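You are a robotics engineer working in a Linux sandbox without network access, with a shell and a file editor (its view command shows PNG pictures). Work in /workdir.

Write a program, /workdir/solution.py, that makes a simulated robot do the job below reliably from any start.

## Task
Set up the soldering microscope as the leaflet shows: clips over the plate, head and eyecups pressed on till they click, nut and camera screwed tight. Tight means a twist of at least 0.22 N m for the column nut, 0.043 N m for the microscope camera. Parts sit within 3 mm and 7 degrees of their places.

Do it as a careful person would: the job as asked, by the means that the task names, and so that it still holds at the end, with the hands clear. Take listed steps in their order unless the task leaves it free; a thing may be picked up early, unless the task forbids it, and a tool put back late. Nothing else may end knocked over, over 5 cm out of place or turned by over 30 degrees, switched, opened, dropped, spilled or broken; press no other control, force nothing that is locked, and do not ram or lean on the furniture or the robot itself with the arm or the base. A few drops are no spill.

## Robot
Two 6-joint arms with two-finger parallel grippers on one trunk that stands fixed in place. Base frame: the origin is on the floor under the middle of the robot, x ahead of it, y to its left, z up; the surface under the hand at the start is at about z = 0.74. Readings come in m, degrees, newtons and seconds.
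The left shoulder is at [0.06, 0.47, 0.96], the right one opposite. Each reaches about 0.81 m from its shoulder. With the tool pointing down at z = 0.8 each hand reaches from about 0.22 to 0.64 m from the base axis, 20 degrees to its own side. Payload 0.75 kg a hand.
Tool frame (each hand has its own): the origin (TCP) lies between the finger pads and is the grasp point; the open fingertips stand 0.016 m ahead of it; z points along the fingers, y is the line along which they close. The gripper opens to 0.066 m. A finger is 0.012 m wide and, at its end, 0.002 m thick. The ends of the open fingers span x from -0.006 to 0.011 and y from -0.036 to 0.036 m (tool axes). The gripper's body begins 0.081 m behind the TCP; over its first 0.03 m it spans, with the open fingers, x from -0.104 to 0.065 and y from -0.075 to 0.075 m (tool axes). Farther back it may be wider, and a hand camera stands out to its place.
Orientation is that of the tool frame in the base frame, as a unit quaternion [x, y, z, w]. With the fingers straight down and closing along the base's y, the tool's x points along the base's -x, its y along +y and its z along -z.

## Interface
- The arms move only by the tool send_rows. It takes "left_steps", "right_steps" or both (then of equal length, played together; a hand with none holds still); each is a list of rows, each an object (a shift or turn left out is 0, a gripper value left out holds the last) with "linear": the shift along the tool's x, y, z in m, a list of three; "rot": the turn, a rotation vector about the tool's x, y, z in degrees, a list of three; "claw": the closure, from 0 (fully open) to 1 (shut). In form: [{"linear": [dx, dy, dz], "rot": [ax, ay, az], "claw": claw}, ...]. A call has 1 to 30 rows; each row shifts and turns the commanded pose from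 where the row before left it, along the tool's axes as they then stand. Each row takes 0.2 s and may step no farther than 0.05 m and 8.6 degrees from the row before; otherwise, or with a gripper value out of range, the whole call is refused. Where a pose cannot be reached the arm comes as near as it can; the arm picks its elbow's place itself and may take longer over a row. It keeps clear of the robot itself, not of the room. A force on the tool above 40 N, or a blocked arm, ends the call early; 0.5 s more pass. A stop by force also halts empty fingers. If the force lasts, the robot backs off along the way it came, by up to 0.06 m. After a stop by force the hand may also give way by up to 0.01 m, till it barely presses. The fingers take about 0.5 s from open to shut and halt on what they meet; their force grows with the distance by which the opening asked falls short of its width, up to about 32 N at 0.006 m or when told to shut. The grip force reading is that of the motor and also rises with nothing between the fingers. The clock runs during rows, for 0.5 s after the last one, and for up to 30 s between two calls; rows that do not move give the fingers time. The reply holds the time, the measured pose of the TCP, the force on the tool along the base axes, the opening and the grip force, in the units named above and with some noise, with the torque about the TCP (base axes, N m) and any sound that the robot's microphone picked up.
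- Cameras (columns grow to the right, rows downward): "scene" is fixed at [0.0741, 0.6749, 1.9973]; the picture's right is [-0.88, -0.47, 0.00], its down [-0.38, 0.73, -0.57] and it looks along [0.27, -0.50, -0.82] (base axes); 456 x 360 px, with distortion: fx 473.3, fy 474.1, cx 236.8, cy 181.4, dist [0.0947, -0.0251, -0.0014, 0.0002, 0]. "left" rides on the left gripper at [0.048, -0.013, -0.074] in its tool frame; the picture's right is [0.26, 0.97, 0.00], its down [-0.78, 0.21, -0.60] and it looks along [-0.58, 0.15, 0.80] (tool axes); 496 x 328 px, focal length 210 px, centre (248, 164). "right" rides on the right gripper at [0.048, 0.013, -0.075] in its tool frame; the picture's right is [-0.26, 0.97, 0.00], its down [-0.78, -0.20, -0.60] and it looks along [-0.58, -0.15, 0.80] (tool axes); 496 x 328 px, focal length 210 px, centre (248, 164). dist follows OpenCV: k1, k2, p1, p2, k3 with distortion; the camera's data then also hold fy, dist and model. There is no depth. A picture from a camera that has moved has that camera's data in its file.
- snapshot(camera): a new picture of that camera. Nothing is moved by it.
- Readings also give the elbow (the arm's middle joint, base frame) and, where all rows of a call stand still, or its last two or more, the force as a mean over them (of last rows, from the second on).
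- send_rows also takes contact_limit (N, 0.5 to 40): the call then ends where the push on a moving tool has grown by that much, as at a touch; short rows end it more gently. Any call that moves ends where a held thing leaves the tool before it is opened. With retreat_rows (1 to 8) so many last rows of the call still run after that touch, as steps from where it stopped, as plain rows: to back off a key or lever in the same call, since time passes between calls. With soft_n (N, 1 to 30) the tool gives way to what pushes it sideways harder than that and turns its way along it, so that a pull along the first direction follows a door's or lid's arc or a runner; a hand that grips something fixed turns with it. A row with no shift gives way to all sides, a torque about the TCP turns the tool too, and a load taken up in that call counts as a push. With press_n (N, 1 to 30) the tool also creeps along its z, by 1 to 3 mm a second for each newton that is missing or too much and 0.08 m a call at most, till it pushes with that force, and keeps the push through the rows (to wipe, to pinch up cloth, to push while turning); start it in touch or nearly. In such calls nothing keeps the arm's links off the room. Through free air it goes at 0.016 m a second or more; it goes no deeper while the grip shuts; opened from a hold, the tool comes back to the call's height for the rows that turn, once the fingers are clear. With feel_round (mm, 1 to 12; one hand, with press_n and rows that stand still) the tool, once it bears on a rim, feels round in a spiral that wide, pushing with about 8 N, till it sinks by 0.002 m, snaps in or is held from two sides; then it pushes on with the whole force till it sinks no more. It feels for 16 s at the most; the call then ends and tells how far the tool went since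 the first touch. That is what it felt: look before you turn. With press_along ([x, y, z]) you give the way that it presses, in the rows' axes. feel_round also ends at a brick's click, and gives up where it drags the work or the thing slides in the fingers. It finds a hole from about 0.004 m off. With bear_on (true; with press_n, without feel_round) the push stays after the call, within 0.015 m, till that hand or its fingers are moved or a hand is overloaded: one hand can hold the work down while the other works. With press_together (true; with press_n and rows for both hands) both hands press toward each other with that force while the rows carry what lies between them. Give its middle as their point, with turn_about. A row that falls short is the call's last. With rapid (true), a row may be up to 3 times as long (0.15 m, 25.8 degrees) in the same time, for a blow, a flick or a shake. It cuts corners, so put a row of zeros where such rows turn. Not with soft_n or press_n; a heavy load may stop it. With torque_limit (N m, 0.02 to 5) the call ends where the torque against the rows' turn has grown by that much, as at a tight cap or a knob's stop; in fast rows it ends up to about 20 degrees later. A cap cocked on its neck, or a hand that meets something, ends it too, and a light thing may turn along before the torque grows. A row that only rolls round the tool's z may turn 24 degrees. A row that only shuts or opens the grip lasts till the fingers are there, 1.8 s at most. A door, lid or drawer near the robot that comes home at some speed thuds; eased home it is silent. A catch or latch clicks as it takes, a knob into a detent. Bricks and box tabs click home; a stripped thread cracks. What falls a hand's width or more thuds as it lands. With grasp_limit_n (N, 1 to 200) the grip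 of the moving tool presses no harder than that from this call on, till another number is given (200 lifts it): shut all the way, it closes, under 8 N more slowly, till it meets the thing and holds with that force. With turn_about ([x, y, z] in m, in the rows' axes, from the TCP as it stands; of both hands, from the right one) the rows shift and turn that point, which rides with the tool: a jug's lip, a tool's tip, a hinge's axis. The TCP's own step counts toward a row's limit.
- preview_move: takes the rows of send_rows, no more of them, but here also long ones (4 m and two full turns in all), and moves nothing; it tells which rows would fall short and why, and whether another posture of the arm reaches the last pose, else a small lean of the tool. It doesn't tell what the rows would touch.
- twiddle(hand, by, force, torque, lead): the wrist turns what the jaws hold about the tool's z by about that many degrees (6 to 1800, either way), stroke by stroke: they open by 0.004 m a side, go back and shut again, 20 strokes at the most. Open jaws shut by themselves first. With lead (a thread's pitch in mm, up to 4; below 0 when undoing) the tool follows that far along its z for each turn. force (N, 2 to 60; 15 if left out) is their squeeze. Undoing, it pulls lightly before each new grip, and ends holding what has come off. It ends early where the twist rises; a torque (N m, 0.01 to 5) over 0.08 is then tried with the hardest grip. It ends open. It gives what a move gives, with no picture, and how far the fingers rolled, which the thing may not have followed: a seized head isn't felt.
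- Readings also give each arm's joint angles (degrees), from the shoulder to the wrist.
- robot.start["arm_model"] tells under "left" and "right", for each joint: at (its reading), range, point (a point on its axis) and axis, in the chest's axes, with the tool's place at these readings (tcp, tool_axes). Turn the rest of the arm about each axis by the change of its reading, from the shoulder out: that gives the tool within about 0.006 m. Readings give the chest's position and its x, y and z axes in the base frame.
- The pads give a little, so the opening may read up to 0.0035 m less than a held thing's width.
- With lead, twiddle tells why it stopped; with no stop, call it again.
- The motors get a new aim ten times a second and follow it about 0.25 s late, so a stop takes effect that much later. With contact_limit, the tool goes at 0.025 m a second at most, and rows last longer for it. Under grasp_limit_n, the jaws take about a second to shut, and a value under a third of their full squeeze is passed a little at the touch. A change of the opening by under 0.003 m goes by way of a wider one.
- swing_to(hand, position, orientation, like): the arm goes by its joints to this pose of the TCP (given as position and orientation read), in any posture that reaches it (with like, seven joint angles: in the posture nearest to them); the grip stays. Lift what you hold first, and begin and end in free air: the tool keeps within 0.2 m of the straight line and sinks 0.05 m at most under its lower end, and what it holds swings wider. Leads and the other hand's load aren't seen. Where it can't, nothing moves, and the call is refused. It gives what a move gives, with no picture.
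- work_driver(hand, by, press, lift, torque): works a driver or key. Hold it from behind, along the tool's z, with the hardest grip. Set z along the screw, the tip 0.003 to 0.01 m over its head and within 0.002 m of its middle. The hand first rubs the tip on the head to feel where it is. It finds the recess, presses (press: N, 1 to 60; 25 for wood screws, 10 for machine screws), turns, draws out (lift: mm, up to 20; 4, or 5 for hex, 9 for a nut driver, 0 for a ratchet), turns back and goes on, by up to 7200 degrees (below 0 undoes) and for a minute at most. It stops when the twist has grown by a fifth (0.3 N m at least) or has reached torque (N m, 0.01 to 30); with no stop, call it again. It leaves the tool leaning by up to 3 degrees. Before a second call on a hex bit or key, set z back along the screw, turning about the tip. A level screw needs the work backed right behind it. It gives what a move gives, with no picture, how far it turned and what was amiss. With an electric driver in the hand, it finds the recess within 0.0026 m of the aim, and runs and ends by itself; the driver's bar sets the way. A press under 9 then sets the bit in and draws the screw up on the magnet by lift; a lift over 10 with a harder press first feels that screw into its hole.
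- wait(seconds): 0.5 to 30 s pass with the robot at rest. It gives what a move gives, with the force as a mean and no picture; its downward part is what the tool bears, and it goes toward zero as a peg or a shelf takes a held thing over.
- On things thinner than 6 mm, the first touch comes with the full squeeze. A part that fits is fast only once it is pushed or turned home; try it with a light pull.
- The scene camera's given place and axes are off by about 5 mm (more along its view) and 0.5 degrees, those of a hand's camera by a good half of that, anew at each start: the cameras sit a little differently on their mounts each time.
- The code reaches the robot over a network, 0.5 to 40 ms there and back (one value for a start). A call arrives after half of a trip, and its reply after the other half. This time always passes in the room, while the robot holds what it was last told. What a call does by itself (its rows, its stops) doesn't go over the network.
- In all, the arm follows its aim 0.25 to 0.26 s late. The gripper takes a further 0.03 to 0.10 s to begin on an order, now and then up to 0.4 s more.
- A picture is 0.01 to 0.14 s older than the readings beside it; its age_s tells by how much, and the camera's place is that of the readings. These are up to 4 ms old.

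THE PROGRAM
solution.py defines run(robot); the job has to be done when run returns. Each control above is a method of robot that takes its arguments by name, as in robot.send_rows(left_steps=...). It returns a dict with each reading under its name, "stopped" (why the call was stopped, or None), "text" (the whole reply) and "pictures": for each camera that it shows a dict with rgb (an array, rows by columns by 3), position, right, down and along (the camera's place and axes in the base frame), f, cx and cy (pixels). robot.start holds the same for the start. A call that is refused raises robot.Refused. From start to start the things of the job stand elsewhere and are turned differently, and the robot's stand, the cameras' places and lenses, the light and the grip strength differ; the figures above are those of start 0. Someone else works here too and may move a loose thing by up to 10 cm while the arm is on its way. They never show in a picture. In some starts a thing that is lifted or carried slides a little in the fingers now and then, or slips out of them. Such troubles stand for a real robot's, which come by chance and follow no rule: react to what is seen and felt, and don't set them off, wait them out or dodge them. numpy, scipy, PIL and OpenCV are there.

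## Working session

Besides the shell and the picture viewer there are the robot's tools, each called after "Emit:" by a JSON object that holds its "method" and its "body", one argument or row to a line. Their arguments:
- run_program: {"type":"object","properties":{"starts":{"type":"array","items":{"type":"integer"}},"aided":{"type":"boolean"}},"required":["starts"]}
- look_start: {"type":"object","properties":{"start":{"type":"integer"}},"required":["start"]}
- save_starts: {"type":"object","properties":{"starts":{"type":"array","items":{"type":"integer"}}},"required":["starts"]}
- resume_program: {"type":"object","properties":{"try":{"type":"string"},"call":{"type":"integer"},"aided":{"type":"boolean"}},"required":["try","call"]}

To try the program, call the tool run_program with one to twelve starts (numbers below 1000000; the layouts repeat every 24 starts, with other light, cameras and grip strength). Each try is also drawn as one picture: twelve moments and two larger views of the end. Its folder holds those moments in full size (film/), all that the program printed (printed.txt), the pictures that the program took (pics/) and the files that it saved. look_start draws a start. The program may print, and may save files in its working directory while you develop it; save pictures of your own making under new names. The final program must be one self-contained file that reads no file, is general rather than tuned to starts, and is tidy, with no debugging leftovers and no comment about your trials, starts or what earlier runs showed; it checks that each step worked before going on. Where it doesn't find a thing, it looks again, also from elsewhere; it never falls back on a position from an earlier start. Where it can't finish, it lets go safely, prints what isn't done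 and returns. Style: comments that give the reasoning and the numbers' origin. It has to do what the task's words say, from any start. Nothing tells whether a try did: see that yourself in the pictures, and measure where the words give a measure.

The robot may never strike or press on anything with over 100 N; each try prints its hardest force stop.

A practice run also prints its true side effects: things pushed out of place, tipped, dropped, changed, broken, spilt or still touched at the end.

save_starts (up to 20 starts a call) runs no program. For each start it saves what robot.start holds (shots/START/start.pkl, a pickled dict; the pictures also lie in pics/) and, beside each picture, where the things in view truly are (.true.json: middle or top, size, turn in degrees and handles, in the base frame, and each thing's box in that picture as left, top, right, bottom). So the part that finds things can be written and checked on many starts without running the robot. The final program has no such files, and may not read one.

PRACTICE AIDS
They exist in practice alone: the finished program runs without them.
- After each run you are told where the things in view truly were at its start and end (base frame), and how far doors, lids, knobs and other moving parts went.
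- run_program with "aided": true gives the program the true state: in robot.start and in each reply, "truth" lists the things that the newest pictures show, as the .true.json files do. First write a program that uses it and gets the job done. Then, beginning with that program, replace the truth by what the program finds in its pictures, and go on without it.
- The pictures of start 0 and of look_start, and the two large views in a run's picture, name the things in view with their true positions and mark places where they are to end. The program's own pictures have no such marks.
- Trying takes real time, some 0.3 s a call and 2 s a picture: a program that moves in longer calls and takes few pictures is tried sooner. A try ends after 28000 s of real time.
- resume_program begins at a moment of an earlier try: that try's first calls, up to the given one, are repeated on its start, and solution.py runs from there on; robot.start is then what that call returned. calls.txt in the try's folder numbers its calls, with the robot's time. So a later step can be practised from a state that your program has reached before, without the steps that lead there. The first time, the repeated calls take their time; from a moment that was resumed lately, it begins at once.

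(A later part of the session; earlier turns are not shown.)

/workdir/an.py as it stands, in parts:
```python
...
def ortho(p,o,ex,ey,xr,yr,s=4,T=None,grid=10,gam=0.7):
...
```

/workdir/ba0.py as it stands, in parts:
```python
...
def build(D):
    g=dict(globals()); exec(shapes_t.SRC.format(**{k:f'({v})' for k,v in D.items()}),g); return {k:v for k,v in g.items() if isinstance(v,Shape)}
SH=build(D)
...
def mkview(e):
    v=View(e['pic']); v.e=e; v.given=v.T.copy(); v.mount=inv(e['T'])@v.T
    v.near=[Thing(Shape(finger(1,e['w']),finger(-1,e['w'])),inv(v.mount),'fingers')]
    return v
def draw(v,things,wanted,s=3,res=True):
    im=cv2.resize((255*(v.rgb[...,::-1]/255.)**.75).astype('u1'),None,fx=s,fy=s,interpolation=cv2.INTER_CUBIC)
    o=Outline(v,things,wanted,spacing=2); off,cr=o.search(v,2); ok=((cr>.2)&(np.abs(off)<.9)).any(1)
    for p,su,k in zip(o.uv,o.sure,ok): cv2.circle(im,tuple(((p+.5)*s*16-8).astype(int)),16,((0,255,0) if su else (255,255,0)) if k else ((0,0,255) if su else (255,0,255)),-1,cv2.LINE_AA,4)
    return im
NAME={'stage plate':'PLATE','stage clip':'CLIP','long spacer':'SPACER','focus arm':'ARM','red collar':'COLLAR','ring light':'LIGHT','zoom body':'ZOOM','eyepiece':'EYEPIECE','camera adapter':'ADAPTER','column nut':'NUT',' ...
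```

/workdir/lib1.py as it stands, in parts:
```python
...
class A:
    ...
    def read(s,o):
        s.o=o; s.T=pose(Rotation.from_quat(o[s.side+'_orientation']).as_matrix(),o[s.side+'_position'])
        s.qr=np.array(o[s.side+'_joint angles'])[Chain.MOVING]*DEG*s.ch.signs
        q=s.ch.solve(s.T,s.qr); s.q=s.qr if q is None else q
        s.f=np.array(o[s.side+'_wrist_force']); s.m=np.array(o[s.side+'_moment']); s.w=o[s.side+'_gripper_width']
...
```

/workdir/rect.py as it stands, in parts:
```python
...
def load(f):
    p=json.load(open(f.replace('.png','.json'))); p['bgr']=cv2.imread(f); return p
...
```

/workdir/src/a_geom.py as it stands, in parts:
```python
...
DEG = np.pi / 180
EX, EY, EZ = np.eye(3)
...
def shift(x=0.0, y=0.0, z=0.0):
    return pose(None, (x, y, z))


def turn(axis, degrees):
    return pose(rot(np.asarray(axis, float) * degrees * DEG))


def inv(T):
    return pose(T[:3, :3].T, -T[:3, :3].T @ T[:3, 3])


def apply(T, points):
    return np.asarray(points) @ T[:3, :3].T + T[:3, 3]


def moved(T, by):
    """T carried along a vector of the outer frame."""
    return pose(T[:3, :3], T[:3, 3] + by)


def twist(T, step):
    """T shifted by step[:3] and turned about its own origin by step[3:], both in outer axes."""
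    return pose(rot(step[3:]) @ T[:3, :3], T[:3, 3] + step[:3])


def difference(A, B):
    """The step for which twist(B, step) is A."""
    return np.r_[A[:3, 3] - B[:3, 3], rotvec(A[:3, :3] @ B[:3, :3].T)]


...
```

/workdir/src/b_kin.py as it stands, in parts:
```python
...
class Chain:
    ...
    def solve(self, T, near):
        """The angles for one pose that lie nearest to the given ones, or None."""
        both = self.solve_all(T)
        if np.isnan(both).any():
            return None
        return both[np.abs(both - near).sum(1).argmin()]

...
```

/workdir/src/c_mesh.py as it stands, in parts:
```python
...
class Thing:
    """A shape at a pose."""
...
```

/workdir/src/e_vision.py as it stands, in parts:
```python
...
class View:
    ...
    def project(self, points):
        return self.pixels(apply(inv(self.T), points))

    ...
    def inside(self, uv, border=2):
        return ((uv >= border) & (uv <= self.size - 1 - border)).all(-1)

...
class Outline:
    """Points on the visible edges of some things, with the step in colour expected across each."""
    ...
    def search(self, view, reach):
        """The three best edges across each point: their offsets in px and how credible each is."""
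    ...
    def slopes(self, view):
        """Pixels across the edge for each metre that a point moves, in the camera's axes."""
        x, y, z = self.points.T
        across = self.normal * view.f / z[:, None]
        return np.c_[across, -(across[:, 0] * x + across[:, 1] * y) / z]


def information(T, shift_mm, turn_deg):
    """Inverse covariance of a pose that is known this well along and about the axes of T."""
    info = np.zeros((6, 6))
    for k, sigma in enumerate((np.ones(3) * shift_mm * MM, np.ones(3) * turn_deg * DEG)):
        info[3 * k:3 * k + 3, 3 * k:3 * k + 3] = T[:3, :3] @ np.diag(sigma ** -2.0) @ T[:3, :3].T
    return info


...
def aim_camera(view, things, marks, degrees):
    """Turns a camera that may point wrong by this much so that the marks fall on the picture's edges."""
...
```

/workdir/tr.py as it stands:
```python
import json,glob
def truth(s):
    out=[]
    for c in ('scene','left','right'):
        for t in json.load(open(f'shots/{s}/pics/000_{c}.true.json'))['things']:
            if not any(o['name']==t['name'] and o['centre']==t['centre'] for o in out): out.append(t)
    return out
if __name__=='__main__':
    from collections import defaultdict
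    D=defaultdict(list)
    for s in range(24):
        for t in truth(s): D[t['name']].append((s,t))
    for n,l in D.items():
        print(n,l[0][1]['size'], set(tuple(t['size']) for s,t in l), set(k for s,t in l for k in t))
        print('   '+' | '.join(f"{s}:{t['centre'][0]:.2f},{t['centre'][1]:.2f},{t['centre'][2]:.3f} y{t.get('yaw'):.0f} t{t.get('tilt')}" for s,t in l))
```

View /workdir/v/b.png

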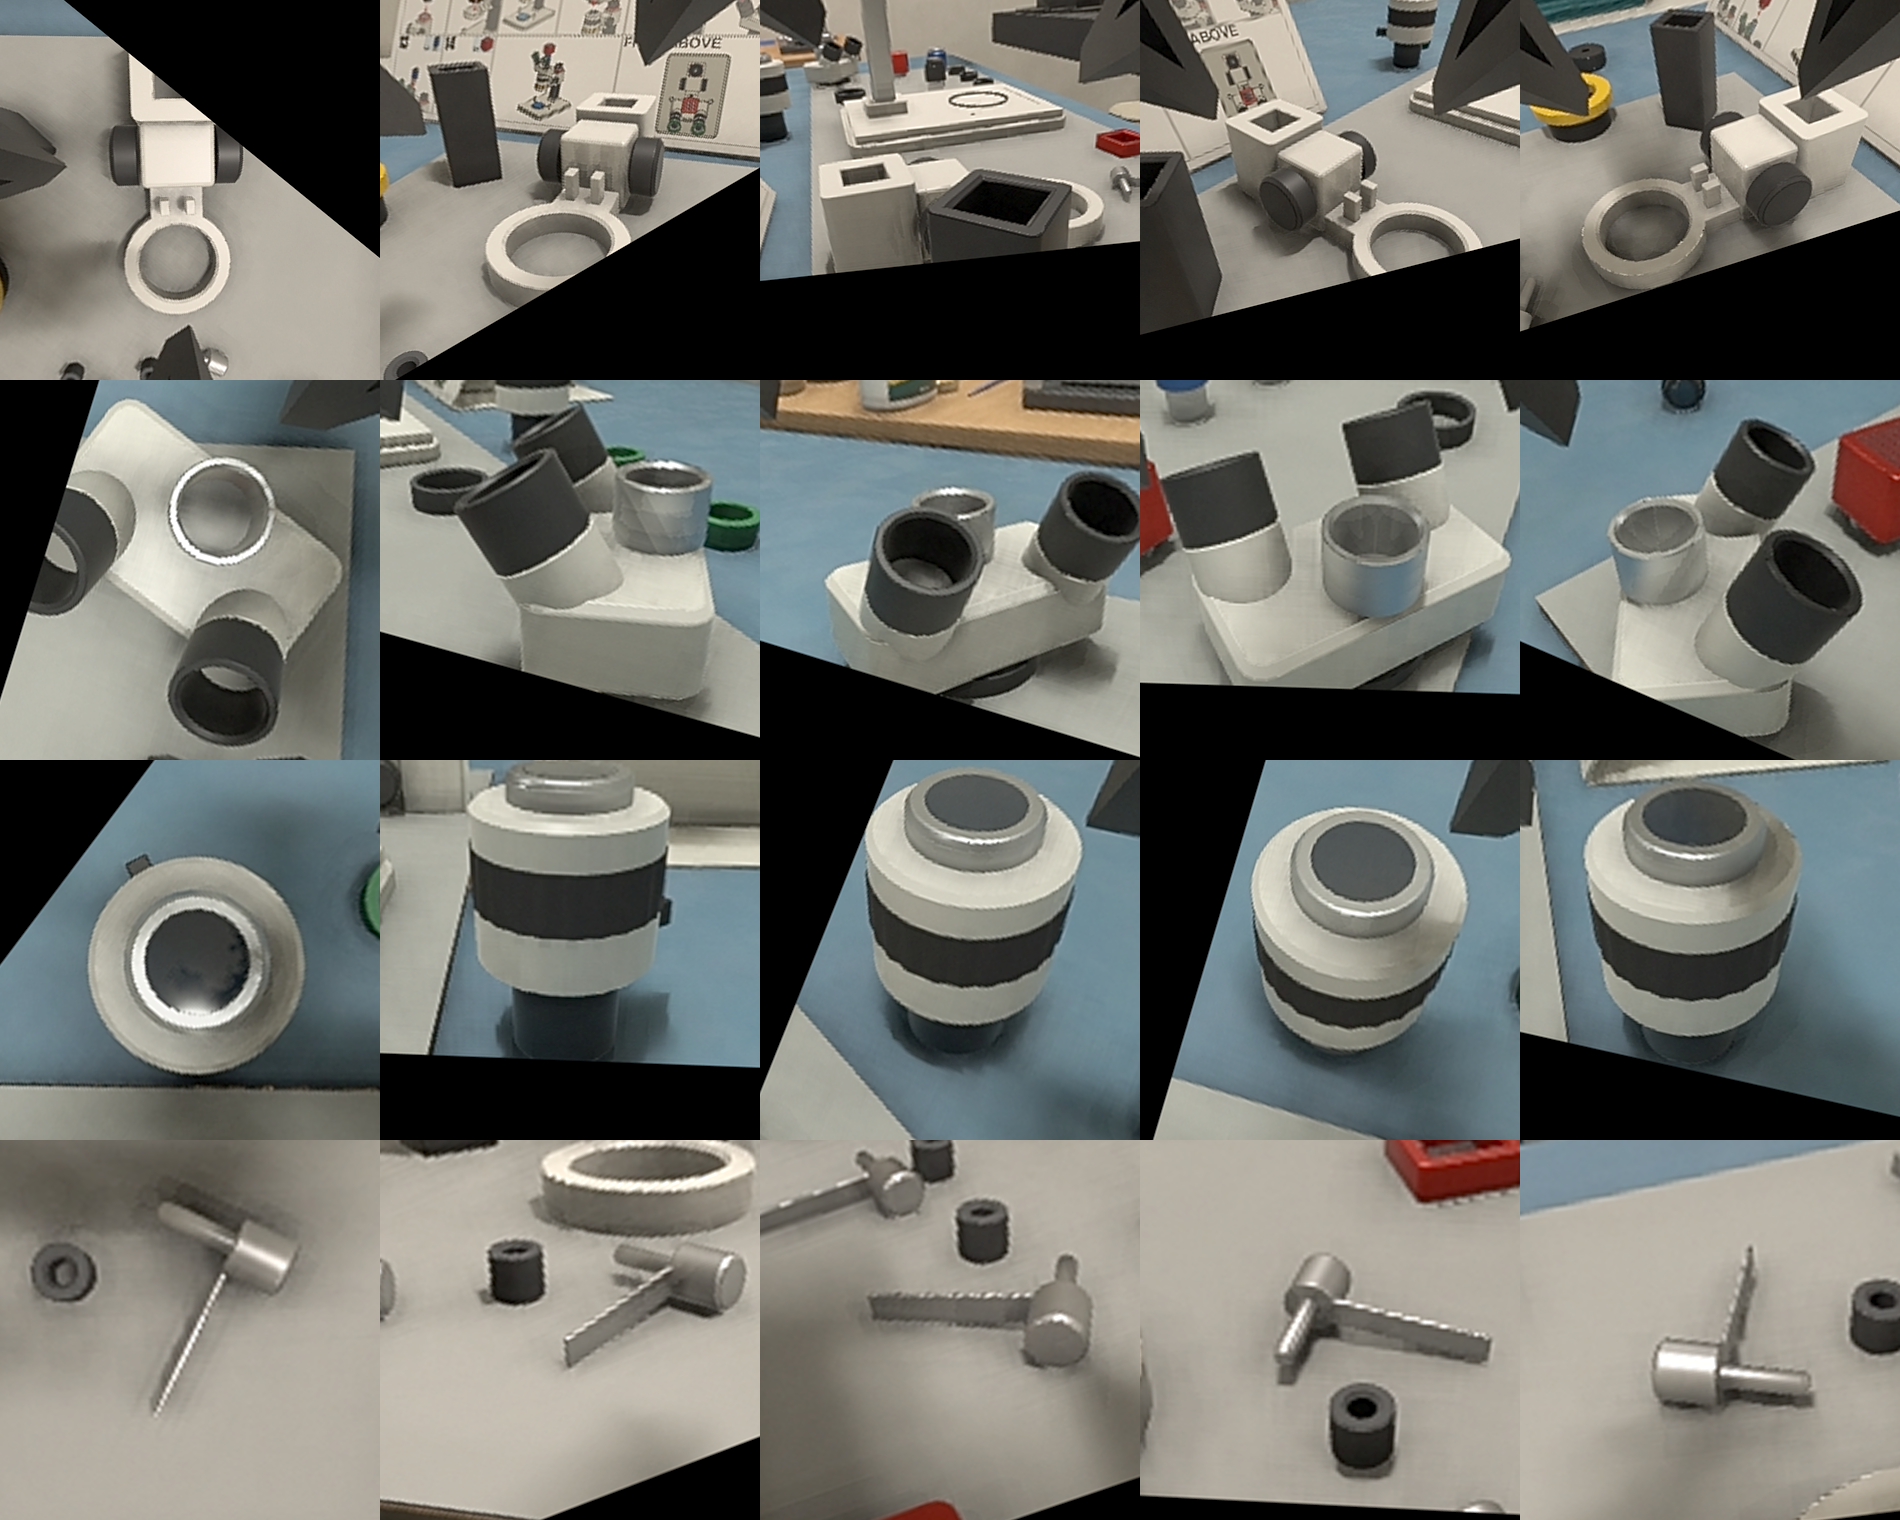

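```bash
cd /workdir; cat > ba1.py <<'EOF'
exec(open('ba0.py').read())
def world_from_truth(s,sx,sy):
    th=[Thing(SH['TABLE'],shift(.635,-.0925,.74),'TABLE'),Thing(SH['BOARD'],shift(sx,sy,.748),'BOARD'),Thing(SH['HOLDERS'],shift(sx,sy,.748),'HOLDERS'),Thing(SH['STAND'],shift(sx,sy,.748),'STAND')]
    for t in truth(s):
        if t['name'] not in NAME: continue
        n=NAME[t['name']]; R=turn(EZ,t['yaw']+90); T=moved(R,np.array(t['centre'])-R[:3,:3]@SH[n].middle)
        x=Thing(SH[n],T,n); x.t=t; th.append(x)
    return th
if __name__=='__main__':
    L=[e for e in pickle.load(open('runs/009_start0/log.pkl','rb')) if 'pic' in e]
    V=[mkview(e) for e in L]; th=world_from_truth(0,.442,-.099)
    flat=[t for t in th[1:] if not hasattr(t,'t') or t.t['tilt']==0]
    for i,v in enumerate(V):
        sc=aim_camera(v,th,flat,5); v.info=information(v.T,10,3); v.prior=v.T.copy()
        r=fit([v],th,{},flat,(10,6,4,3)); n=sum(b for a,b in r.values()); v.score=sum(a*b for a,b in r.values())/(n+1)
        d=difference(v.T,v.given); print(i,v.e['tag'],'%.2f %.2f'%(sc,v.score),n,d[:3]*1000,d[3:]/DEG)
    pickle.dump(([v.T for v in V],[t.T for t in th]),open('ba_state0.pkl','wb'))
EOF
time python ba1.py
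```

```text
0 stage plate 0.80 0.93 158 [ 3.07 -2.95  3.1 ] [-0.01  1.   -0.45]
1 stage plate 0.37 0.59 538 [-8.85 -6.86  1.02] [2.88 2.3  2.77]
2 stage plate 0.50 0.64 958 [10.82  0.12  1.1 ] [-3.56 -0.88  0.51]
3 stage plate 0.74 0.87 405 [ 0.11 -7.72 -1.01] [-1.55  3.7  -0.12]
4 stage plate 0.60 0.72 991 [ 3.15 12.52  2.01] [-0.01 -2.05  1.  ]
5 stage clip 0.41 0.47 1376 [-3.21  3.8   9.68] [-1.51  0.59 -1.23]
6 stage clip 0.52 0.60 1006 [-7.27  6.16 -1.87] [2.01 1.38 0.8 ]
7 stage clip 0.71 0.52 548 [-9.77 -1.11  3.19] [-0.31  4.88 -2.47]
8 stage clip 0.53 0.55 1367 [6.2  7.31 1.5 ] [-1.75 -1.09  0.61]
9 stage clip 0.62 0.63 653 [ 6.44 -5.92 -0.73] [-3.2   2.29 -1.16]
10 stage clip2 0.61 0.60 786 [14.88 -2.31  7.77] [ 0.67  4.77 -1.13]
11 stage clip2 0.58 0.56 465 [-0.19 -4.63 -9.04] [1.77 3.37 0.58]
12 stage clip2 0.55 0.62 1246 [6.91 2.24 1.17] [-2.7  -1.53  1.28]
13 stage clip2 0.54 0.64 398 [ 6.62  0.55 -0.65] [-3.3   3.15 -0.12]
14 stage clip2 0.42 0.68 1086 [-7.72  8.25  5.06] [1.66 1.67 0.36]
15 long spacer 0.41 0.54 1097 [ 0.87 -0.73 11.18] [-1.8  -0.13 -1.03]
16 long spacer 0.46 0.65 1120 [ 3.96 13.4   1.68] [-0.93 -2.27  0.67]
17 long spacer 0.60 0.59 948 [-11.36   4.64  -4.3 ] [1.61 1.06 0.21]
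18 long spacer 0.68 0.76 624 [-4.91 -8.89 -0.97] [-0.5   2.98 -1.69]
19 long spacer 0.46 0.70 1400 [10.23  5.95  4.89] [-2.79 -0.85 -1.02]
20 focus arm 0.54 0.52 1372 [ 2.93 -3.73 10.04] [-1.3   0.54 -1.46]
21 focus arm 0.63 0.48 1130 [-5.93  1.79 -9.36] [3.05 1.45 0.76]
22 focus arm 0.50 0.69 1355 [10.14 10.78  2.85] [-2.44 -1.91  0.34]
23 focus arm 0.43 0.61 1341 [-3.62 11.77  3.65] [-0.05 -1.27  0.4 ]
24 focus arm 0.58 0.47 1064 [-12.63  -3.57   4.33] [-0.9   2.25 -2.53]
25 red collar 0.53 0.78 582 [ 9.8  -6.59  5.54] [ 1.22  3.59 -1.22]
26 red collar 0.57 0.72 1139 [9.4  9.49 3.33] [-1.01 -1.44  0.9 ]
27 red collar 0.62 0.76 782 [-6.17 -1.47 -1.21] [ 0.83  2.96 -0.38]
28 red collar 0.58 0.71 1254 [-5.55 10.15  4.58] [1.08 1.14 0.07]
29 red collar 0.72 0.66 852 [9.88 2.72 1.25] [-4.    1.22  0.38]
30 ring light 0.41 0.44 1390 [4.9  0.42 7.55] [ 0.18  1.1  -1.48]
31 ring light 0.46 0.74 1187 [ 9.74 10.19  2.36] [-1.77 -2.42  0.86]
32 ring light 0.73 0.75 523 [-9.86  0.75 -0.46] [ 0.47  2.4  -0.06]
33 ring light 0.46 0.64 1130 [-2.34 11.79  3.79] [ 0.2  -1.03  0.23]
34 ring light 0.67 0.74 616 [ 7.72  1.15 12.95] [-3.46 -1.23 -0.09]
35 column nut 0.46 0.61 490 [1.68 8.46 7.27] [-2.42  1.05 -1.11]
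36 column nut 0.61 0.80 777 [ 0.32 13.55 -0.24] [ 0.35 -2.03  1.09]
37 column nut 0.62 0.73 795 [10.68  4.97  2.51] [-3.13 -1.98  0.09]
38 column nut 0.52 0.71 149 [-9.64 -0.4   0.46] [-0.05  2.3   0.1 ]
39 column nut 0.68 0.72 529 [ 5.55 -9.02  3.57] [-3.08  1.04 -1.66]
40 stand 0.56 0.60 1059 [-0.14 -0.34 14.72] [-1.59 -0.46 -1.41]
41 stand 0.42 0.56 1432 [-5.28  9.18 -4.51] [2.04 1.32 0.28]
42 stand 0.39 0.48 1346 [ 9.06 15.41  3.14] [-0.83 -0.89  0.54]
43 stand 0.47 0.51 1457 [ 2.23 11.41  6.45] [ 0.63  1.13 -0.38]
44 stand 0.42 0.62 1256 [ 5.32 -4.55  9.61] [-0.13  1.19 -1.98]
45 stand 0.39 0.47 1213 [20.78 10.17 -0.2 ] [-2.62 -0.76 -0.49]
46 stand 0.53 0.60 1490 [-5.35  6.73 -4.15] [2.13 1.58 0.11]
47 stand 0.50 0.50 1279 [-0.73 14.56  7.42] [ 0.05 -0.07  0.31]
48 stand 0.51 0.43 873 [ 8.55 -3.01  0.32] [-2.87  0.61 -0.67]
49 stand 0.46 0.65 1436 [-6.26  4.83  5.35] [ 0.28  1.6  -1.51]
50 stand 0.63 0.54 1089 [ 4.89  4.7  13.77] [-0.46 -0.79 -0.35]
51 stand 0.40 0.47 1214 [11.63 15.5   5.94] [-1.43 -0.06 -0.3 ]
52 stand 0.46 0.64 1669 [ 1.96 -0.09 10.18] [-0.36  0.41 -1.92]
53 stand 0.38 0.56 388 [11.32 22.35  3.05] [-1.64 -1.68  0.75]
54 stand 0.54 0.76 192 [-1.92  8.33 -1.15] [ 1.5   2.44 -0.6 ]
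55 stand 0.54 0.45 740 [-11.28   3.87  10.46] [ 0.8  -0.12  1.08]
56 stand 0.34 0.32 1247 [13.03 -8.44  2.76] [ 2.48  2.52 -0.3 ]
57 stand 0.32 0.47 1164 [15.65  9.81  0.63] [-1.38 -0.66 -0.39]
58 stand 0.47 0.61 891 [-0.87 11.55 -0.15] [ 1.55  1.75 -0.02]
59 zoom body 0.44 0.48 1726 [ -3.76  10.59 -15.67] [-3.89 -1.29  1.26]
60 zoom body 0.42 0.54 886 [-2.12  7.13 -9.47] [-2.74 -0.68  0.89]
61 zoom body 0.39 0.28 1117 [ 2.    7.55 -1.51] [-2.36  2.41  1.47]
62 zoom body 0.53 0.57 1161 [ -2.7    8.82 -11.32] [-3.11 -0.88  1.97]
63 zoom body 0.55 0.35 790 [ 0.12 14.67 -0.93] [-7.15 -0.17 -0.75]
64 eyepiece 0.40 0.43 1408 [-8.26  1.08 -3.8 ] [-0.98 -3.06  1.88]
65 eyepiece 0.46 0.44 1389 [-3.13  5.2  -6.32] [-0.84 -2.1   3.08]
66 eyepiece 0.45 0.58 1168 [-2.79  6.   -9.48] [-2.43 -0.8   1.61]
67 eyepiece 0.47 0.64 1426 [-2.09  3.18 -6.92] [-2.59 -0.82  2.34]
68 eyepiece 0.48 0.60 1769 [-0.48  5.33 -5.22] [-1.   -1.48  3.33]
69 eyepiece2 0.73 0.96 99 [-1.62 -0.13  5.75] [-3.44 -0.55  1.67]
70 eyepiece2 0.71 0.81 479 [-2.79  4.6  -4.16] [-2.67  0.49  1.5 ]
71 eyepiece2 0.82 0.83 403 [11.84  0.38 -3.67] [-1.01  1.48  4.14]
72 eyepiece2 0.45 0.43 118 [ -1.48  -6.1  -11.47] [ 4.36 -4.41 -0.28]
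73 eyepiece2 0.00 0.00 0 [0. 0. 0.] [ 5.99 -7.16  6.29]
74 camera adapter 0.34 0.51 1481 [ 0.83  3.25 -3.84] [-1.79 -2.91  2.3 ]
75 camera adapter 0.50 0.52 1215 [-1.16  3.29 -5.07] [-0.96 -1.98  3.07]
76 camera adapter 0.54 0.52 1332 [-0.25 -1.06 -3.26] [-2.64 -0.58  2.71]
77 camera adapter 0.48 0.51 928 [-4.2   2.56 -5.08] [-1.98 -1.78  1.16]
78 camera adapter 0.44 0.51 1349 [-0.27  1.85 -6.85] [-2.45 -1.    2.53]
79 microscope head 0.61 0.54 1109 [ 1.99 -3.98 -7.97] [-0.76  0.51  0.7 ]
80 microscope head 0.50 0.56 1295 [ 0.04  1.82 -6.51] [-2.32  0.53  2.17]
81 microscope head 0.58 0.54 822 [ 6.29  5.88 -0.56] [-1.61 -1.69  0.66]
82 microscope head 0.48 0.59 1630 [-0.55  5.97 -8.95] [-2.32 -0.49  1.18]
83 microscope head 0.56 0.58 841 [ 1.3  -3.1  -5.11] [-2.12 -0.94 -0.1 ]
84 eyecup 0.31 0.36 1005 [ 3.   -3.91 -5.01] [1.61 1.25 0.56]
85 eyecup 0.46 0.30 565 [ 9.6  -6.42  4.69] [0.23 3.44 4.27]
86 eyecup 0.34 0.43 767 [-1.06  5.22 -5.56] [-2.8  -1.82  0.58]
87 eyecup 0.43 0.37 649 [-1.62  5.44 -4.29] [-1.38 -0.22  2.29]
88 eyecup 0.37 0.45 964 [-3.62  6.32 -6.32] [-2.39 -1.76  1.47]
89 eyecup2 0.40 0.51 561 [-7.83  2.25 -7.67] [-2.75 -2.17  0.87]
90 eyecup2 0.72 0.58 385 [-1.28 -3.38 -2.81] [-0.6  -0.44  3.92]
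91 eyecup2 0.58 0.76 226 [  1.11   1.58 -11.89] [-1.63 -3.02  2.19]
92 eyecup2 0.54 0.54 1153 [-1.54  5.68 -6.49] [-2.74 -1.27  0.54]
93 eyecup2 0.80 0.78 213 [ 2.99  4.05 -8.28] [-2.39 -3.04  2.45]
94 microscope camera 0.34 0.34 631 [6.04 6.15 1.88] [-0.26  3.56  2.22]
95 microscope camera 0.41 0.54 1115 [-2.    4.71 -5.31] [-1.79  0.46  2.82]
96 microscope camera 0.72 0.66 722 [-1.75  9.7  -2.89] [-1.02 -0.59  2.73]
97 microscope camera 0.49 0.68 979 [-5.29  7.11 -6.38] [-2.6   0.12  2.26]
98 microscope camera 0.45 0.42 763 [ 0.26  1.48 -4.52] [-1.77 -1.42  1.29]
99 stand 0.52 0.60 588 [-7.1  10.57 -2.37] [-1.37 -3.55  2.54]
100 stand 0.43 0.73 956 [ 1.03  3.77 -8.34] [-2.79 -0.68  2.53]
101 stand 0.51 0.62 1420 [-3.01  5.41 -5.58] [-0.57 -2.05  3.25]
102 stand 0.65 0.51 1248 [-1.66  2.84 -5.6 ] [-2.51 -1.64  1.92]
103 stand 0.42 0.74 948 [-2.68  7.94 -5.13] [-1.36 -3.06  1.09]
104 stand 0.51 0.59 1535 [-2.64  6.31 -5.6 ] [-0.57 -1.6   3.4 ]
105 stand 0.52 0.55 1187 [  4.86   6.98 -11.4 ] [-2.24 -0.19  2.78]
106 stand 0.59 0.54 1448 [ 0.83  5.14 -4.49] [-1.56 -2.07  2.09]
107 stand 0.41 0.44 1305 [-4.42  5.61 -5.73] [-0.95 -2.32  2.11]
108 stand 0.30 0.30 1043 [  9.1    9.96 -10.99] [-5.54  3.4   0.65]
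109 stand 0.60 0.52 1782 [-1.73  4.21 -7.3 ] [-1.05 -2.99  2.31]
110 stand 0.59 0.47 1496 [ 3.75  1.06 -3.76] [-2.57 -0.84  1.95]
111 stand 0.50 0.63 1552 [-5.21 10.09 -2.97] [-1.81 -2.85  0.74]
112 stand 0.43 0.72 413 [ 3.96  8.34 -7.65] [-2.83 -0.89  2.06]
113 stand 0.58 0.70 282 [1.75 7.22 0.51] [-1.57 -1.43  2.76]
114 stand 0.59 0.56 1094 [ 7.98  5.75 -3.98] [-1.83 -1.48  1.84]
115 stand 0.30 0.46 1802 [-4.69  8.26 -9.6 ] [-2.21 -1.54  1.45]
116 stand 0.49 0.53 988 [ 0.93  6.25 -0.47] [-1.07 -1.77  2.32]
117 stand 0.50 0.46 1125 [ 3.76  6.91 -1.54] [-3.59 -1.45  2.41]
118 stand 0.36 0.30 742 [  3.44 -14.78  -3.82] [4.48 0.09 1.16]
119 stand 0.51 0.61 976 [-0.41  3.7  -5.7 ] [-0.45 -1.21  3.31]
120 stand 0.44 0.58 960 [-4.11  4.7  -4.79] [-1.71  0.37  2.72]
real	0m50.610s
user	0m47.615s
sys	0m4.286s
```

```bash
cd /workdir; cat > t1.py <<'EOF'
exec(open('ba1.py').read().split("if __name__")[0])
L=[e for e in pickle.load(open('runs/009_start0/log.pkl','rb')) if 'pic' in e]
VT,TT=pickle.load(open('ba_state0.pkl','rb'))
o=np.array([.442,-.099,.756])
ims=[ortho(L[i]['pic'],o,-EY,-EX,(-400,400),(-160,160),2,T=VT[i],grid=20) for i in (112,116,15,44)]
cv2.imwrite('v/a.png',np.vstack(ims[:1]+ims[2:]))
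EOF
python t1.py
```

```text
(no output)
```

View /workdir/v/a.png

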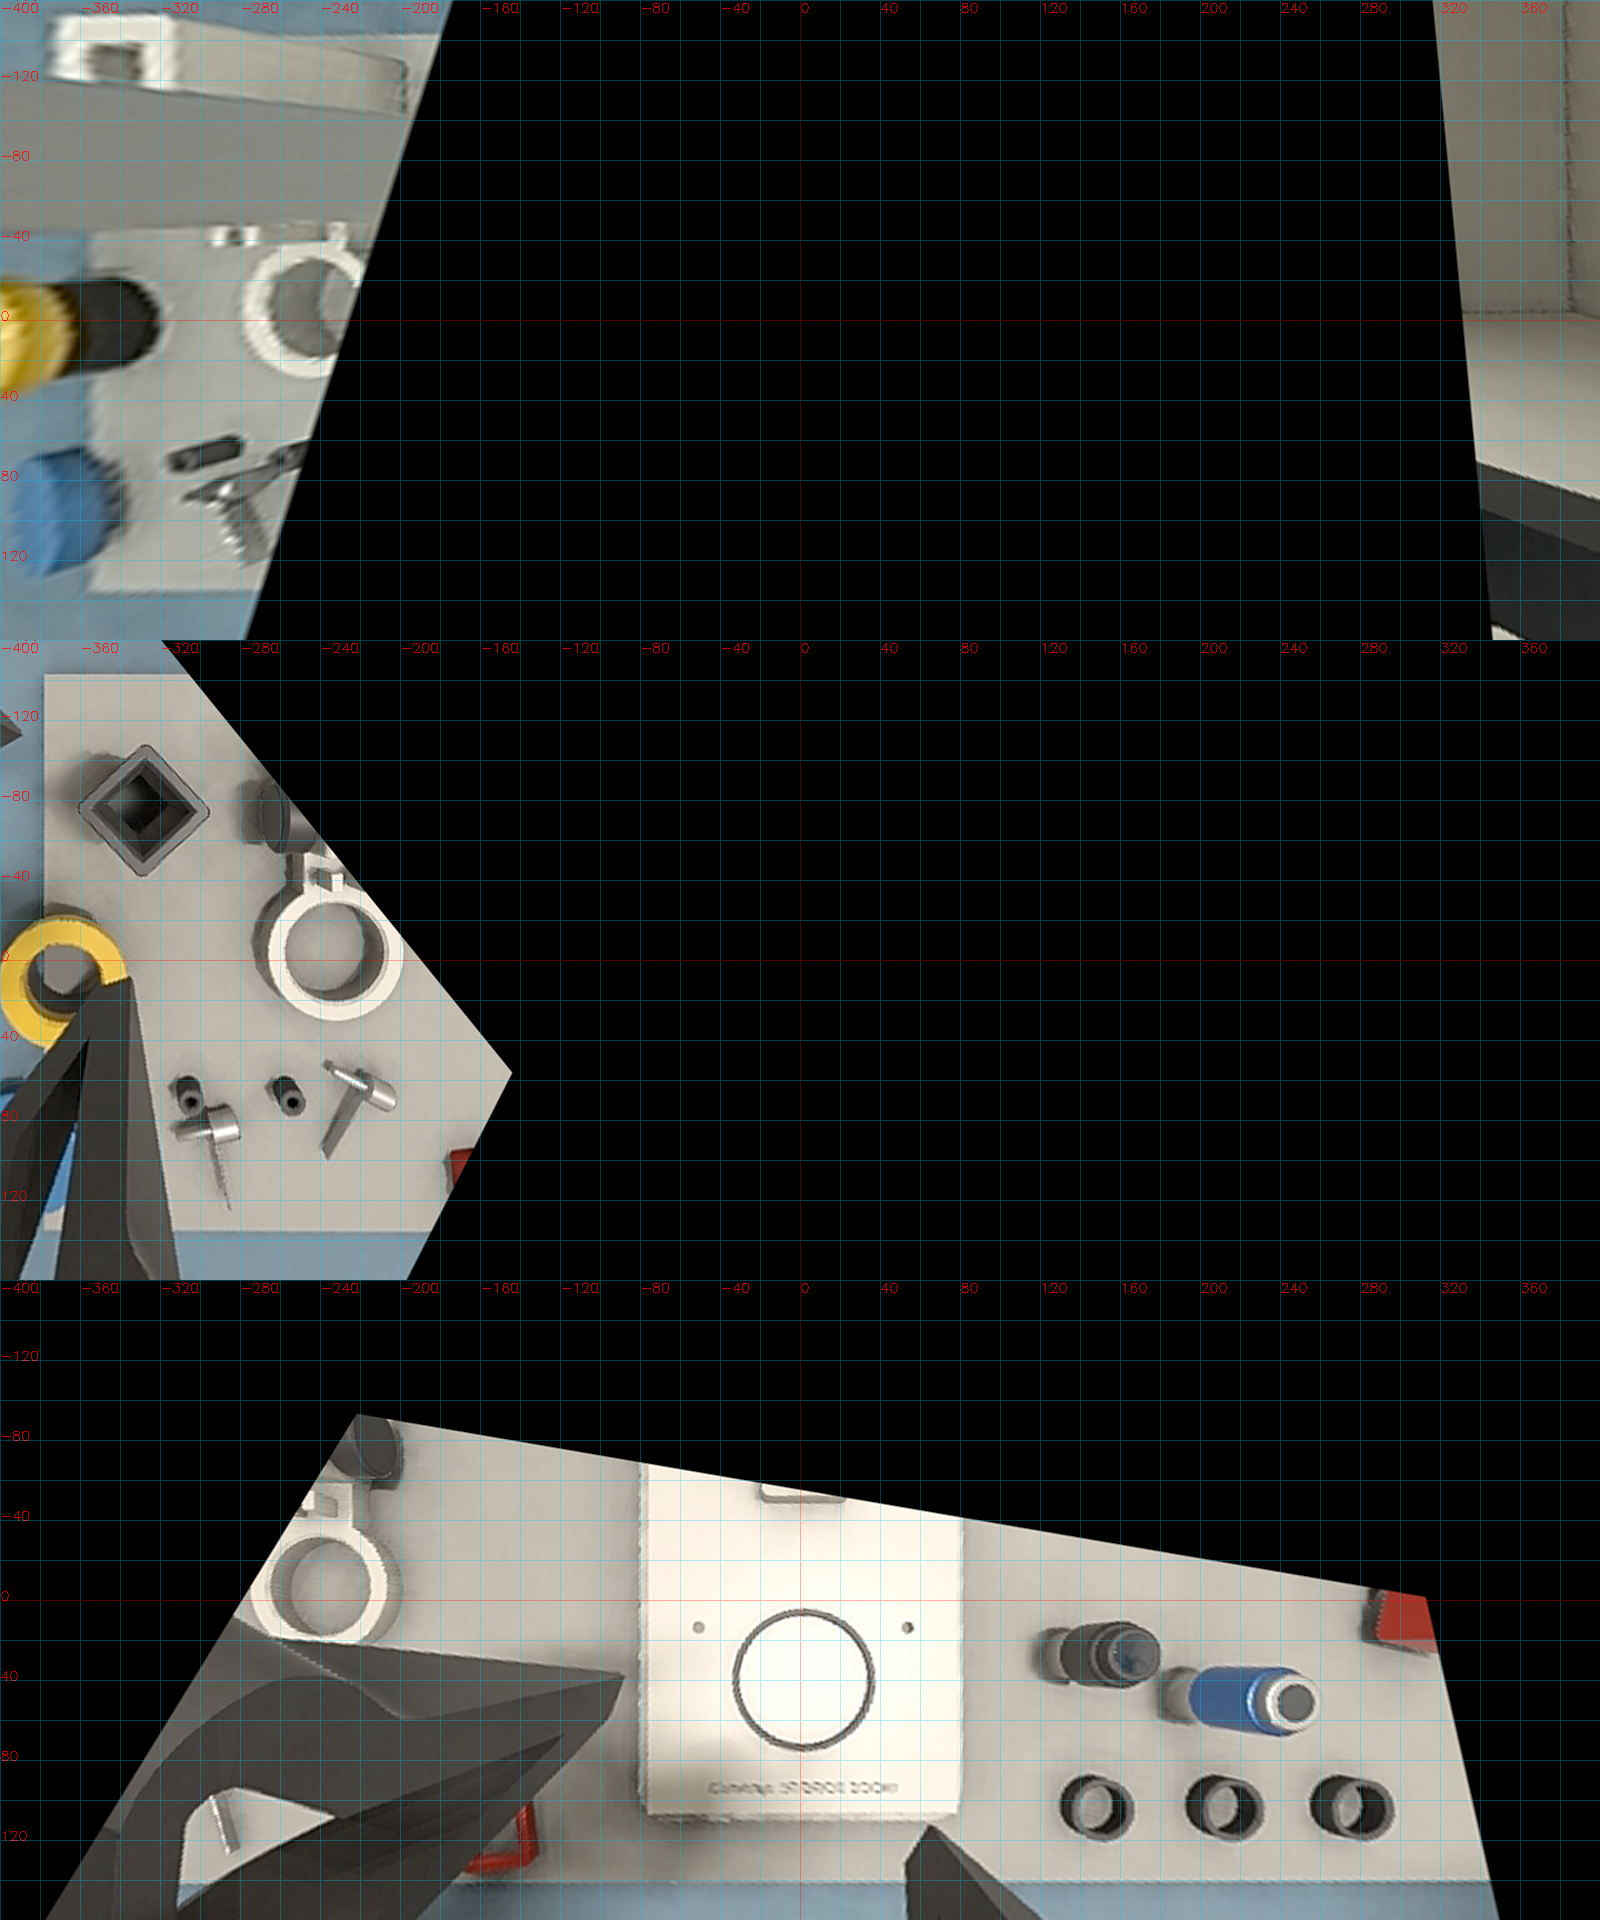

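```bash
cd /workdir; cat > ba2.py <<'EOF'
exec(open('ba1.py').read().split("if __name__")[0])
import scipy.sparse as sp
def dim_jac(D,keys):
    base=build(D); out={n:{} for n in base}
    for k in keys:
        D2=dict(D); D2[k]+=0.01; b=build(D2)
        for n in base:
            d=(b[n].vertices-base[n].vertices)/0.01
            if np.abs(d).max()>1e-7: out[n][k]=d
    return base,out
def ba(V,th,D,keys,reaches,D0,dsig=2.0,wanted=None,verbose=True):
    wanted=wanted or [t for t in th if t.name!='TABLE']
    nv,nt=len(V),len(wanted); N=6*(nv+nt)+len(keys)+6; ki={k:6*(nv+nt)+i for i,k in enumerate(keys)}
    for reach in reaches:
        base,dj=dim_jac(D,keys)
        for t in th: t.shape=base[t.name]
        Js,O,C,Tr,Ow,Vw=[],[],[],[],[],[]
        for iv,v in enumerate(V):
            o=Outline(v,th,wanted,spacing=3); 
            if not len(o.uv): continue
            off,cr=o.search(v,reach); g=o.slopes(v)@v.T[:3,:3].T; X=apply(v.T,o.points); J=np.zeros((len(g),N),np.float32)
            J[:,6*iv:6*iv+6]=-np.c_[g,np.cross(X-v.T[:3,3],g)]
            j=N-6+3*(v.e['side']=='right'); J[:,j]=((o.uv-v.centre)*o.normal).sum(1)/v.f; J[:,j+1:j+3]=o.normal
            for k,t in enumerate(wanted):
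                own=o.owner==k
                if not own.any(): continue
                J[own,6*(nv+k):6*(nv+k)+6]=np.c_[g[own],np.cross(X[own]-t.T[:3,3],g[own])]
                gl=g[own]@t.T[:3,:3]; a,b,u=o.source[own].T; a=a.astype(int); b=b.astype(int)
                for key,d in dj[t.name].items(): J[own,ki[key]]=((d[a]*(1-u[:,None])+d[b]*u[:,None])*gl).sum(1)
            Js.append(sp.csr_matrix(J.astype(float))); O.append(off); C.append(cr); Tr.append(np.where(o.sure,1,.4)); Ow.append(o.owner); Vw.append(np.full(len(off),iv))
        J=sp.vstack(Js).tocsr(); O,C,Tr,Ow,Vw=map(np.concatenate,(O,C,Tr,Ow,Vw))
        H=np.zeros((N,N)); b=np.zeros(N)
        for i,u in enumerate(V+wanted):
            H[6*i:6*i+6,6*i:6*i+6]=u.info; b[6*i:6*i+6]=u.info@difference(u.prior,u.T)
        for k,i in ki.items(): H[i,i]=1/dsig**2; b[i]=(D0[k]-D[k])/dsig**2
        for i in range(N-6,N): H[i,i]=1/INTR**2
        step=np.zeros(N)
        for sigma in np.geomspace(reach/2,max(.45,reach/6),6):
            like=C*np.exp(-.5*((O-(J@step)[:,None])/sigma)**2); tot=like.sum(1)+1e-9; w=Tr*tot/(tot+.25)/1.2**2; aim=(like*O).sum(1)/tot
            A=(J.T@sp.diags(w)@J).toarray()+H; step=np.linalg.solve(A,J.T@(w*aim)+b)
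        for i,u in enumerate(V+wanted): u.T=twist(u.T,step[6*i:6*i+6])
        for k,i in ki.items(): D[k]=round(D[k]+step[i],3)
        for v in V: j=N-6+3*(v.e['side']=='right'); v.f+=step[j]; v.centre=v.centre+step[j+1:j+3]
        res=np.abs(O-(J@step)[:,None]); found=(np.minimum(2*C,1)*(res<.9)).max(1)
        if verbose: print(reach,'found %.3f'%found.mean(),'med res %.3f'%np.median(np.where(C>.3,res,9).min(1)[found>.5]),[(round(v.f,2),v.centre.round(2)) for v in (V[0],V[-1])],flush=True)
    cov=np.linalg.inv(A); sd={k:np.sqrt(cov[i,i]) for k,i in ki.items()}
    for i,v in enumerate(V): v.score=found[Vw==i].mean() if (Vw==i).any() else 0; v.n=(Vw==i).sum(); v.cov=cov[6*i:6*i+6,6*i:6*i+6]
    for k,t in enumerate(wanted): t.score=found[Ow==k].mean()
    return sd
INTR=1e-3
def load(state):
    L=[e for e in pickle.load(open('runs/009_start0/log.pkl','rb')) if 'pic' in e]
    V=[mkview(e) for e in L]; th=world_from_truth(0,.442,-.099); VT,TT=pickle.load(open(state,'rb'))
    for v,T in zip(V,VT): v.T=T; v.prior=v.given.copy(); v.info=information(T,15,5)
    for t,T in zip(th,TT):
        t.prior=t.T.copy(); t.T=T
        if hasattr(t,'t') and t.t['tilt']: t.prior=T.copy(); t.info=information(T,5,10)
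        else:
            t.info=information(t.T,[1,1,.03],[.02,.02,2])
        if t.name in('BOARD','HOLDERS','STAND'): t.info=information(t.T,[1,1,.03] if t.name!='HOLDERS' else .01,.02 if t.name=='HOLDERS' else [.02,.02,.3])
    return V,th
def store(V,th,D,state):
    pickle.dump(([v.T for v in V],[t.T for t in th]),open(state,'wb')); json.dump(D,open('dims.json','w'))
EOF
cat > t2.py <<'EOF'
exec(open('ba2.py').read())
D.update(h_x=-105,h1_y=-147,h2_y=-210,h3_y=-274,hz_y=-160,hb_y1=255,hb_y2=305,s_hx=-15,s_hy=52,s_ri=31.5,s_ro=34,b_x=140,a_rx=-110)
SH=build(D)
V,th=load('ba_state0.pkl')
# tilted things: search
for t in th:
    if hasattr(t,'t') and t.t['tilt']:
        c=np.array(t.t['centre']); vs=[v for v in V if v.e['tag'].rstrip('2')==t.t['name'] and v.inside(v.project(c),20) and np.linalg.norm(v.T[:3,3]-c)<.24 and v.e is not V[73].e][:5]
        infos=[v.info for v in vs]
        for v in vs: v.info=None
        best=[]
        for az in range(0,360,20):
            for spin in ((0,) if t.name!='CLIP' else (90,-90)):
                R=turn(EZ,az)@turn(EY,t.t['tilt'])@turn(EZ,spin); t.T=moved(R,c-R[:3,:3]@t.shape.middle)
                r=fit(vs,th,{t:information(t.T,5,10)},reaches=(8,4,2)); best.append((r[t][0],t.T.copy()))
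        best.sort(key=lambda a:-a[0]); t.T=best[0][1]; print(t.name,len(vs),[round(b[0],2) for b in best[:5]],t.middle-c)
store(V,th,D,'ba_state1.pkl')
V,th=load('ba_state1.pkl')
D0=dict(D); sd=ba(V,th,D,list(D),(8,6,5,4,3,3,2),D0,dsig=3)
store(V,th,D,'ba_state2.pkl')
print(' '.join(f'{k}={D[k]:.1f}({D0[k]},±{sd[k]:.1f})' for k in D))
print([(t.name,round(t.score,2)) for t in th[1:]]); print([(i,round(v.score,2)) for i,v in enumerate(V) if v.score<.65])
EOF
time python t2.py
```

```text
PLATE 5 [np.float64(0.53), np.float64(0.53), np.float64(0.52), np.float64(0.52), np.float64(0.51)] [-0.  0. -0.]
CLIP 5 [np.float64(0.6), np.float64(0.58), np.float64(0.5), np.float64(0.5), np.float64(0.41)] [-0.  0.  0.]
CLIP 5 [np.float64(0.6), np.float64(0.57), np.float64(0.54), np.float64(0.4), np.float64(0.39)] [ 0. -0.  0.]
EYEPIECE 4 [np.float64(0.22), np.float64(0.21), np.float64(0.21), np.float64(0.19), np.float64(0.18)] [ 0. -0.  0.]
8 found 0.723 med res 0.275 [(np.float64(210.4), array([247.5, 163.5])), (np.float64(210.4), array([247.5, 163.5]))]
6 found 0.804 med res 0.241 [(np.float64(210.4), array([247.5, 163.5])), (np.float64(210.4), array([247.5, 163.5]))]
5 found 0.815 med res 0.228 [(np.float64(210.4), array([247.5, 163.5])), (np.float64(210.4), array([247.5, 163.5]))]
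4 found 0.822 med res 0.222 [(np.float64(210.4), array([247.5, 163.5])), (np.float64(210.4), array([247.5, 163.5]))]
3 found 0.828 med res 0.210 [(np.float64(210.4), array([247.5, 163.5])), (np.float64(210.4), array([247.5, 163.5]))]
3 found 0.830 med res 0.206 [(np.float64(210.4), array([247.5, 163.5])), (np.float64(210.4), array([247.5, 163.5]))]
2 found 0.832 med res 0.197 [(np.float64(210.4), array([247.5, 163.5])), (np.float64(210.4), array([247.5, 163.5]))]
b_x=145.0(140,±0.1) b_y=380.3(380,±0.1) s_h1=12.8(13,±0.1) s_dx=104.1(107,±0.1) s_dy=74.1(77,±0.0) s_h=19.7(20,±0.1) s_rx=-39.9(-40,±0.1) s_ri=30.4(31.5,±0.0) s_ro=34.0(34,±0.0) s_rh=22.2(22,±0.1) s_hx=-15.0(-15,±0.1) s_hy=50.1(52,±0.1) s_hr=2.7(2.8,±0.1) s_cx=65.3(70,±0.1) s_boss=20.8(20,±0.0) s_bh=33.4(32,±0.1) s_col=10.9(11,±0.0) s_ch=170.1(170,±0.1) s_sr=1.2(3.8,±0.1) s_sh=182.9(184.5,±0.4) h_x=-105.0(-105,±0.3) h1_y=-150.3(-147,±0.3) h2_y=-215.3(-210,±0.3) h3_y=-280.5(-274,±0.3) h_ri=12.0(12.5,±0.1) h_ro=15.5(15.5,±0.0) h_h=11.2(10,±0.1) hz_x=90.2(105,±0.3) hz_y=-160.3(-160,±0.3) hz_ri=18.1(17,±0.1) hz_ro=21.4(20,±0.1) hz_h=13.2(10,±0.1) hb_x=-69.9(-70,±0.3) hb_y1=255.3(255,±0.3) hb_y2=305.4(305,±0.3) hb_ri=2.8(2.8,±0.1) hb_ro=6.4(6,±0.0) hb_h=11.4(12,±0.1) p_r=30.0(30,±0.0) p_h=12.3(10,±0.1) c_pr=2.4(2.5,±0.1) c_pl=18.7(19,±0.2) c_r=6.5(6.5,±0.1) c_h=32.0(32,±0.2) c_l=42.3(41.5,±0.2) c_w=3.3(3.5,±0.1) c_z0=19.8(19,±0.2) c_z1=19.8(20,±0.2) sp_i=11.3(11.6,±0.1) sp_o=17.0(17,±0.0) sp_h=75.6(75,±0.1) sp_c=3.3(2,±0.2) co_i=11.5(11.6,±0.0) co_o=17.2(17,±0.0) co_h=12.4(12,±0.1) co_c=3.8(2,±0.2) a_i=10.7(11.6,±0.1) a_o=22.3(21,±0.1) a_h=49.9(50,±0.1) a_bx=-38.3(-40,±0.1) a_bl=17.1(19,±0.1) a_bw=18.9(20,±0.1) a_bh=43.4(40,±0.1) a_kr=16.4(17,±0.1) a_kx=-38.0(-40,±0.1) a_kz=23.9(20,±0.1) a_ky=34.7(35,±0.1) a_nw=16.0(14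,±0.1) a_rx=-105.1(-110,±0.1) a_ri=24.2(22.6,±0.0) a_ro=33.0(30,±0.0) a_rh=13.6(12,±0.1) a_lx=-67.7(-72,±0.1) a_ll=4.2(4,±0.1) a_ly=7.3(7,±0.1) a_lw=2.5(2.5,±0.1) a_lh=29.4(30,±0.1) l_ri=17.9(17,±0.0) l_rs=23.5(22,±0.1) l_z=20.3(20,±0.1) l_ro=29.4(29.5,±0.0) l_h=29.1(29,±0.1) z_rs=16.9(16.3,±0.1) z_z0=34.2(25,±0.1) z_r=28.3(27,±0.0) z_z1=51.7(44,±0.1) z_z2=69.6(67,±0.1) z_rb=28.4(28,±0.1) z_z3=80.3(80,±0.1) z_rt=17.2(17,±0.1) z_h=89.5(90,±0.1) z_rg=12.9(13,±0.1) z_kx=40.6(41,±0.2) z_kw=3.6(3,±0.3) z_k0=34.4(26,±0.3) z_k1=43.2(34,±0.2) e_rs=11.6(11.6,±0.1) e_z0=20.9(19,±0.1) e_r=14.9(15,±0.0) e_z1=42.8(42,±0.1) e_rt=12.2(13,±0.1) e_h=49.9(50,±0.1) e_rg=10.0(10,±3.0) ad_rs=11.5(11.6,±0.1) ad_z0=21.0(19,±0.1) ad_r=14.9(15,±0.0) ad_z1=50.4(50,±0.1) ad_rt=12.1(12.7,±0.1) ad_h=56.3(56,±0.1) ad_rg=7.9(8,±0.1) n_r=18.7(18.6,±0.1) n_ri=4.2(4,±0.2) n_h=17.1(17,±0.1) u_ri=12.6(13,±0.0) u_r0=15.8(15.5,±0.1) u_r=17.8(17.8,±0.0) u_z=14.9(14,±0.1) u_h=15.5(16,±0.1) m_rs=15.8(15,±0.2) m_ri=12.9(12.9,±3.0) m_z0=8.8(8,±0.1) m_o=19.5(20,±0.0) m_h=41.8(42,±0.1) m_c=2.8(3,±0.2) hd_ri=17.5(17.5,±3.0) hd_rs=26.6(22,±0.1) hd_z0=11.0(9,±0.1) hd_bx=0.1(0,±0.2) hd_x=25.9(23,±0.1) hd_y=47.0(47,±0.1) hd_h=36.4(35,±0.1) hd_c=8.3(5,±0.4) hd_px=11.0(8,±0.2) hd_pi=13.4(12,±0.1) hd_po=14.8(14.5,±0.1) hd_ph=58.4(55,±0.1) hd_tx=-31.8(-26,±0.2) hd_ty=31.1(31,±0.0) hd_tz=65.0(65,±0.1) hd_ta=30.9(30,±0.2) hd_ti=13.0(12,±0.1) hd_to=14.8(15,±0.0) hd_tl=20.9(20,±0.1)
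[('BOARD', np.float64(0.94)), ('HOLDERS', np.float64(0.85)), ('STAND', np.float64(0.81)), ('PLATE', np.float64(0.84)), ('CLIP', np.float64(0.87)), ('CLIP', np.float64(0.87)), ('SPACER', np.float64(0.91)), ('ARM', np.float64(0.8)), ('COLLAR', np.float64(0.83)), ('LIGHT', np.float64(0.9)), ('ZOOM', np.float64(0.78)), ('EYEPIECE', np.float64(0.8)), ('EYEPIECE', np.float64(0.73)), ('ADAPTER', np.float64(0.81)), ('NUT', np.float64(0.77)), ('HEAD', np.float64(0.79)), ('CUP', np.float64(0.81)), ('CUP', np.float64(0.88)), ('CAMERA', np.float64(0.79))]
[(61, np.float64(0.35)), (72, np.float64(0.24)), (73, np.float64(0.12)), (84, np.float64(0.37)), (87, np.float64(0.63)), (94, np.float64(0.32)), (108, np.float64(0.47)), (118, np.float64(0.57))]
real	2m22.359s
user	2m16.696s
sys	0m5.876s
```

```bash
cd /workdir; cat > t3.py <<'EOF'
exec(open('ba2.py').read())
V,th=load(sys.argv[1])
ims=[draw(V[int(i)],th,th[1:],2) for i in sys.argv[2:]]
while len(ims)%2: ims.append(ims[0]*0)
cv2.imwrite('v/a.png',np.vstack([np.hstack(ims[i:i+2]) for i in range(0,len(ims),2)]))
EOF
python t3.py ba_state2.pkl 23 80 82 60 54 113
```

```text
(no output)
```

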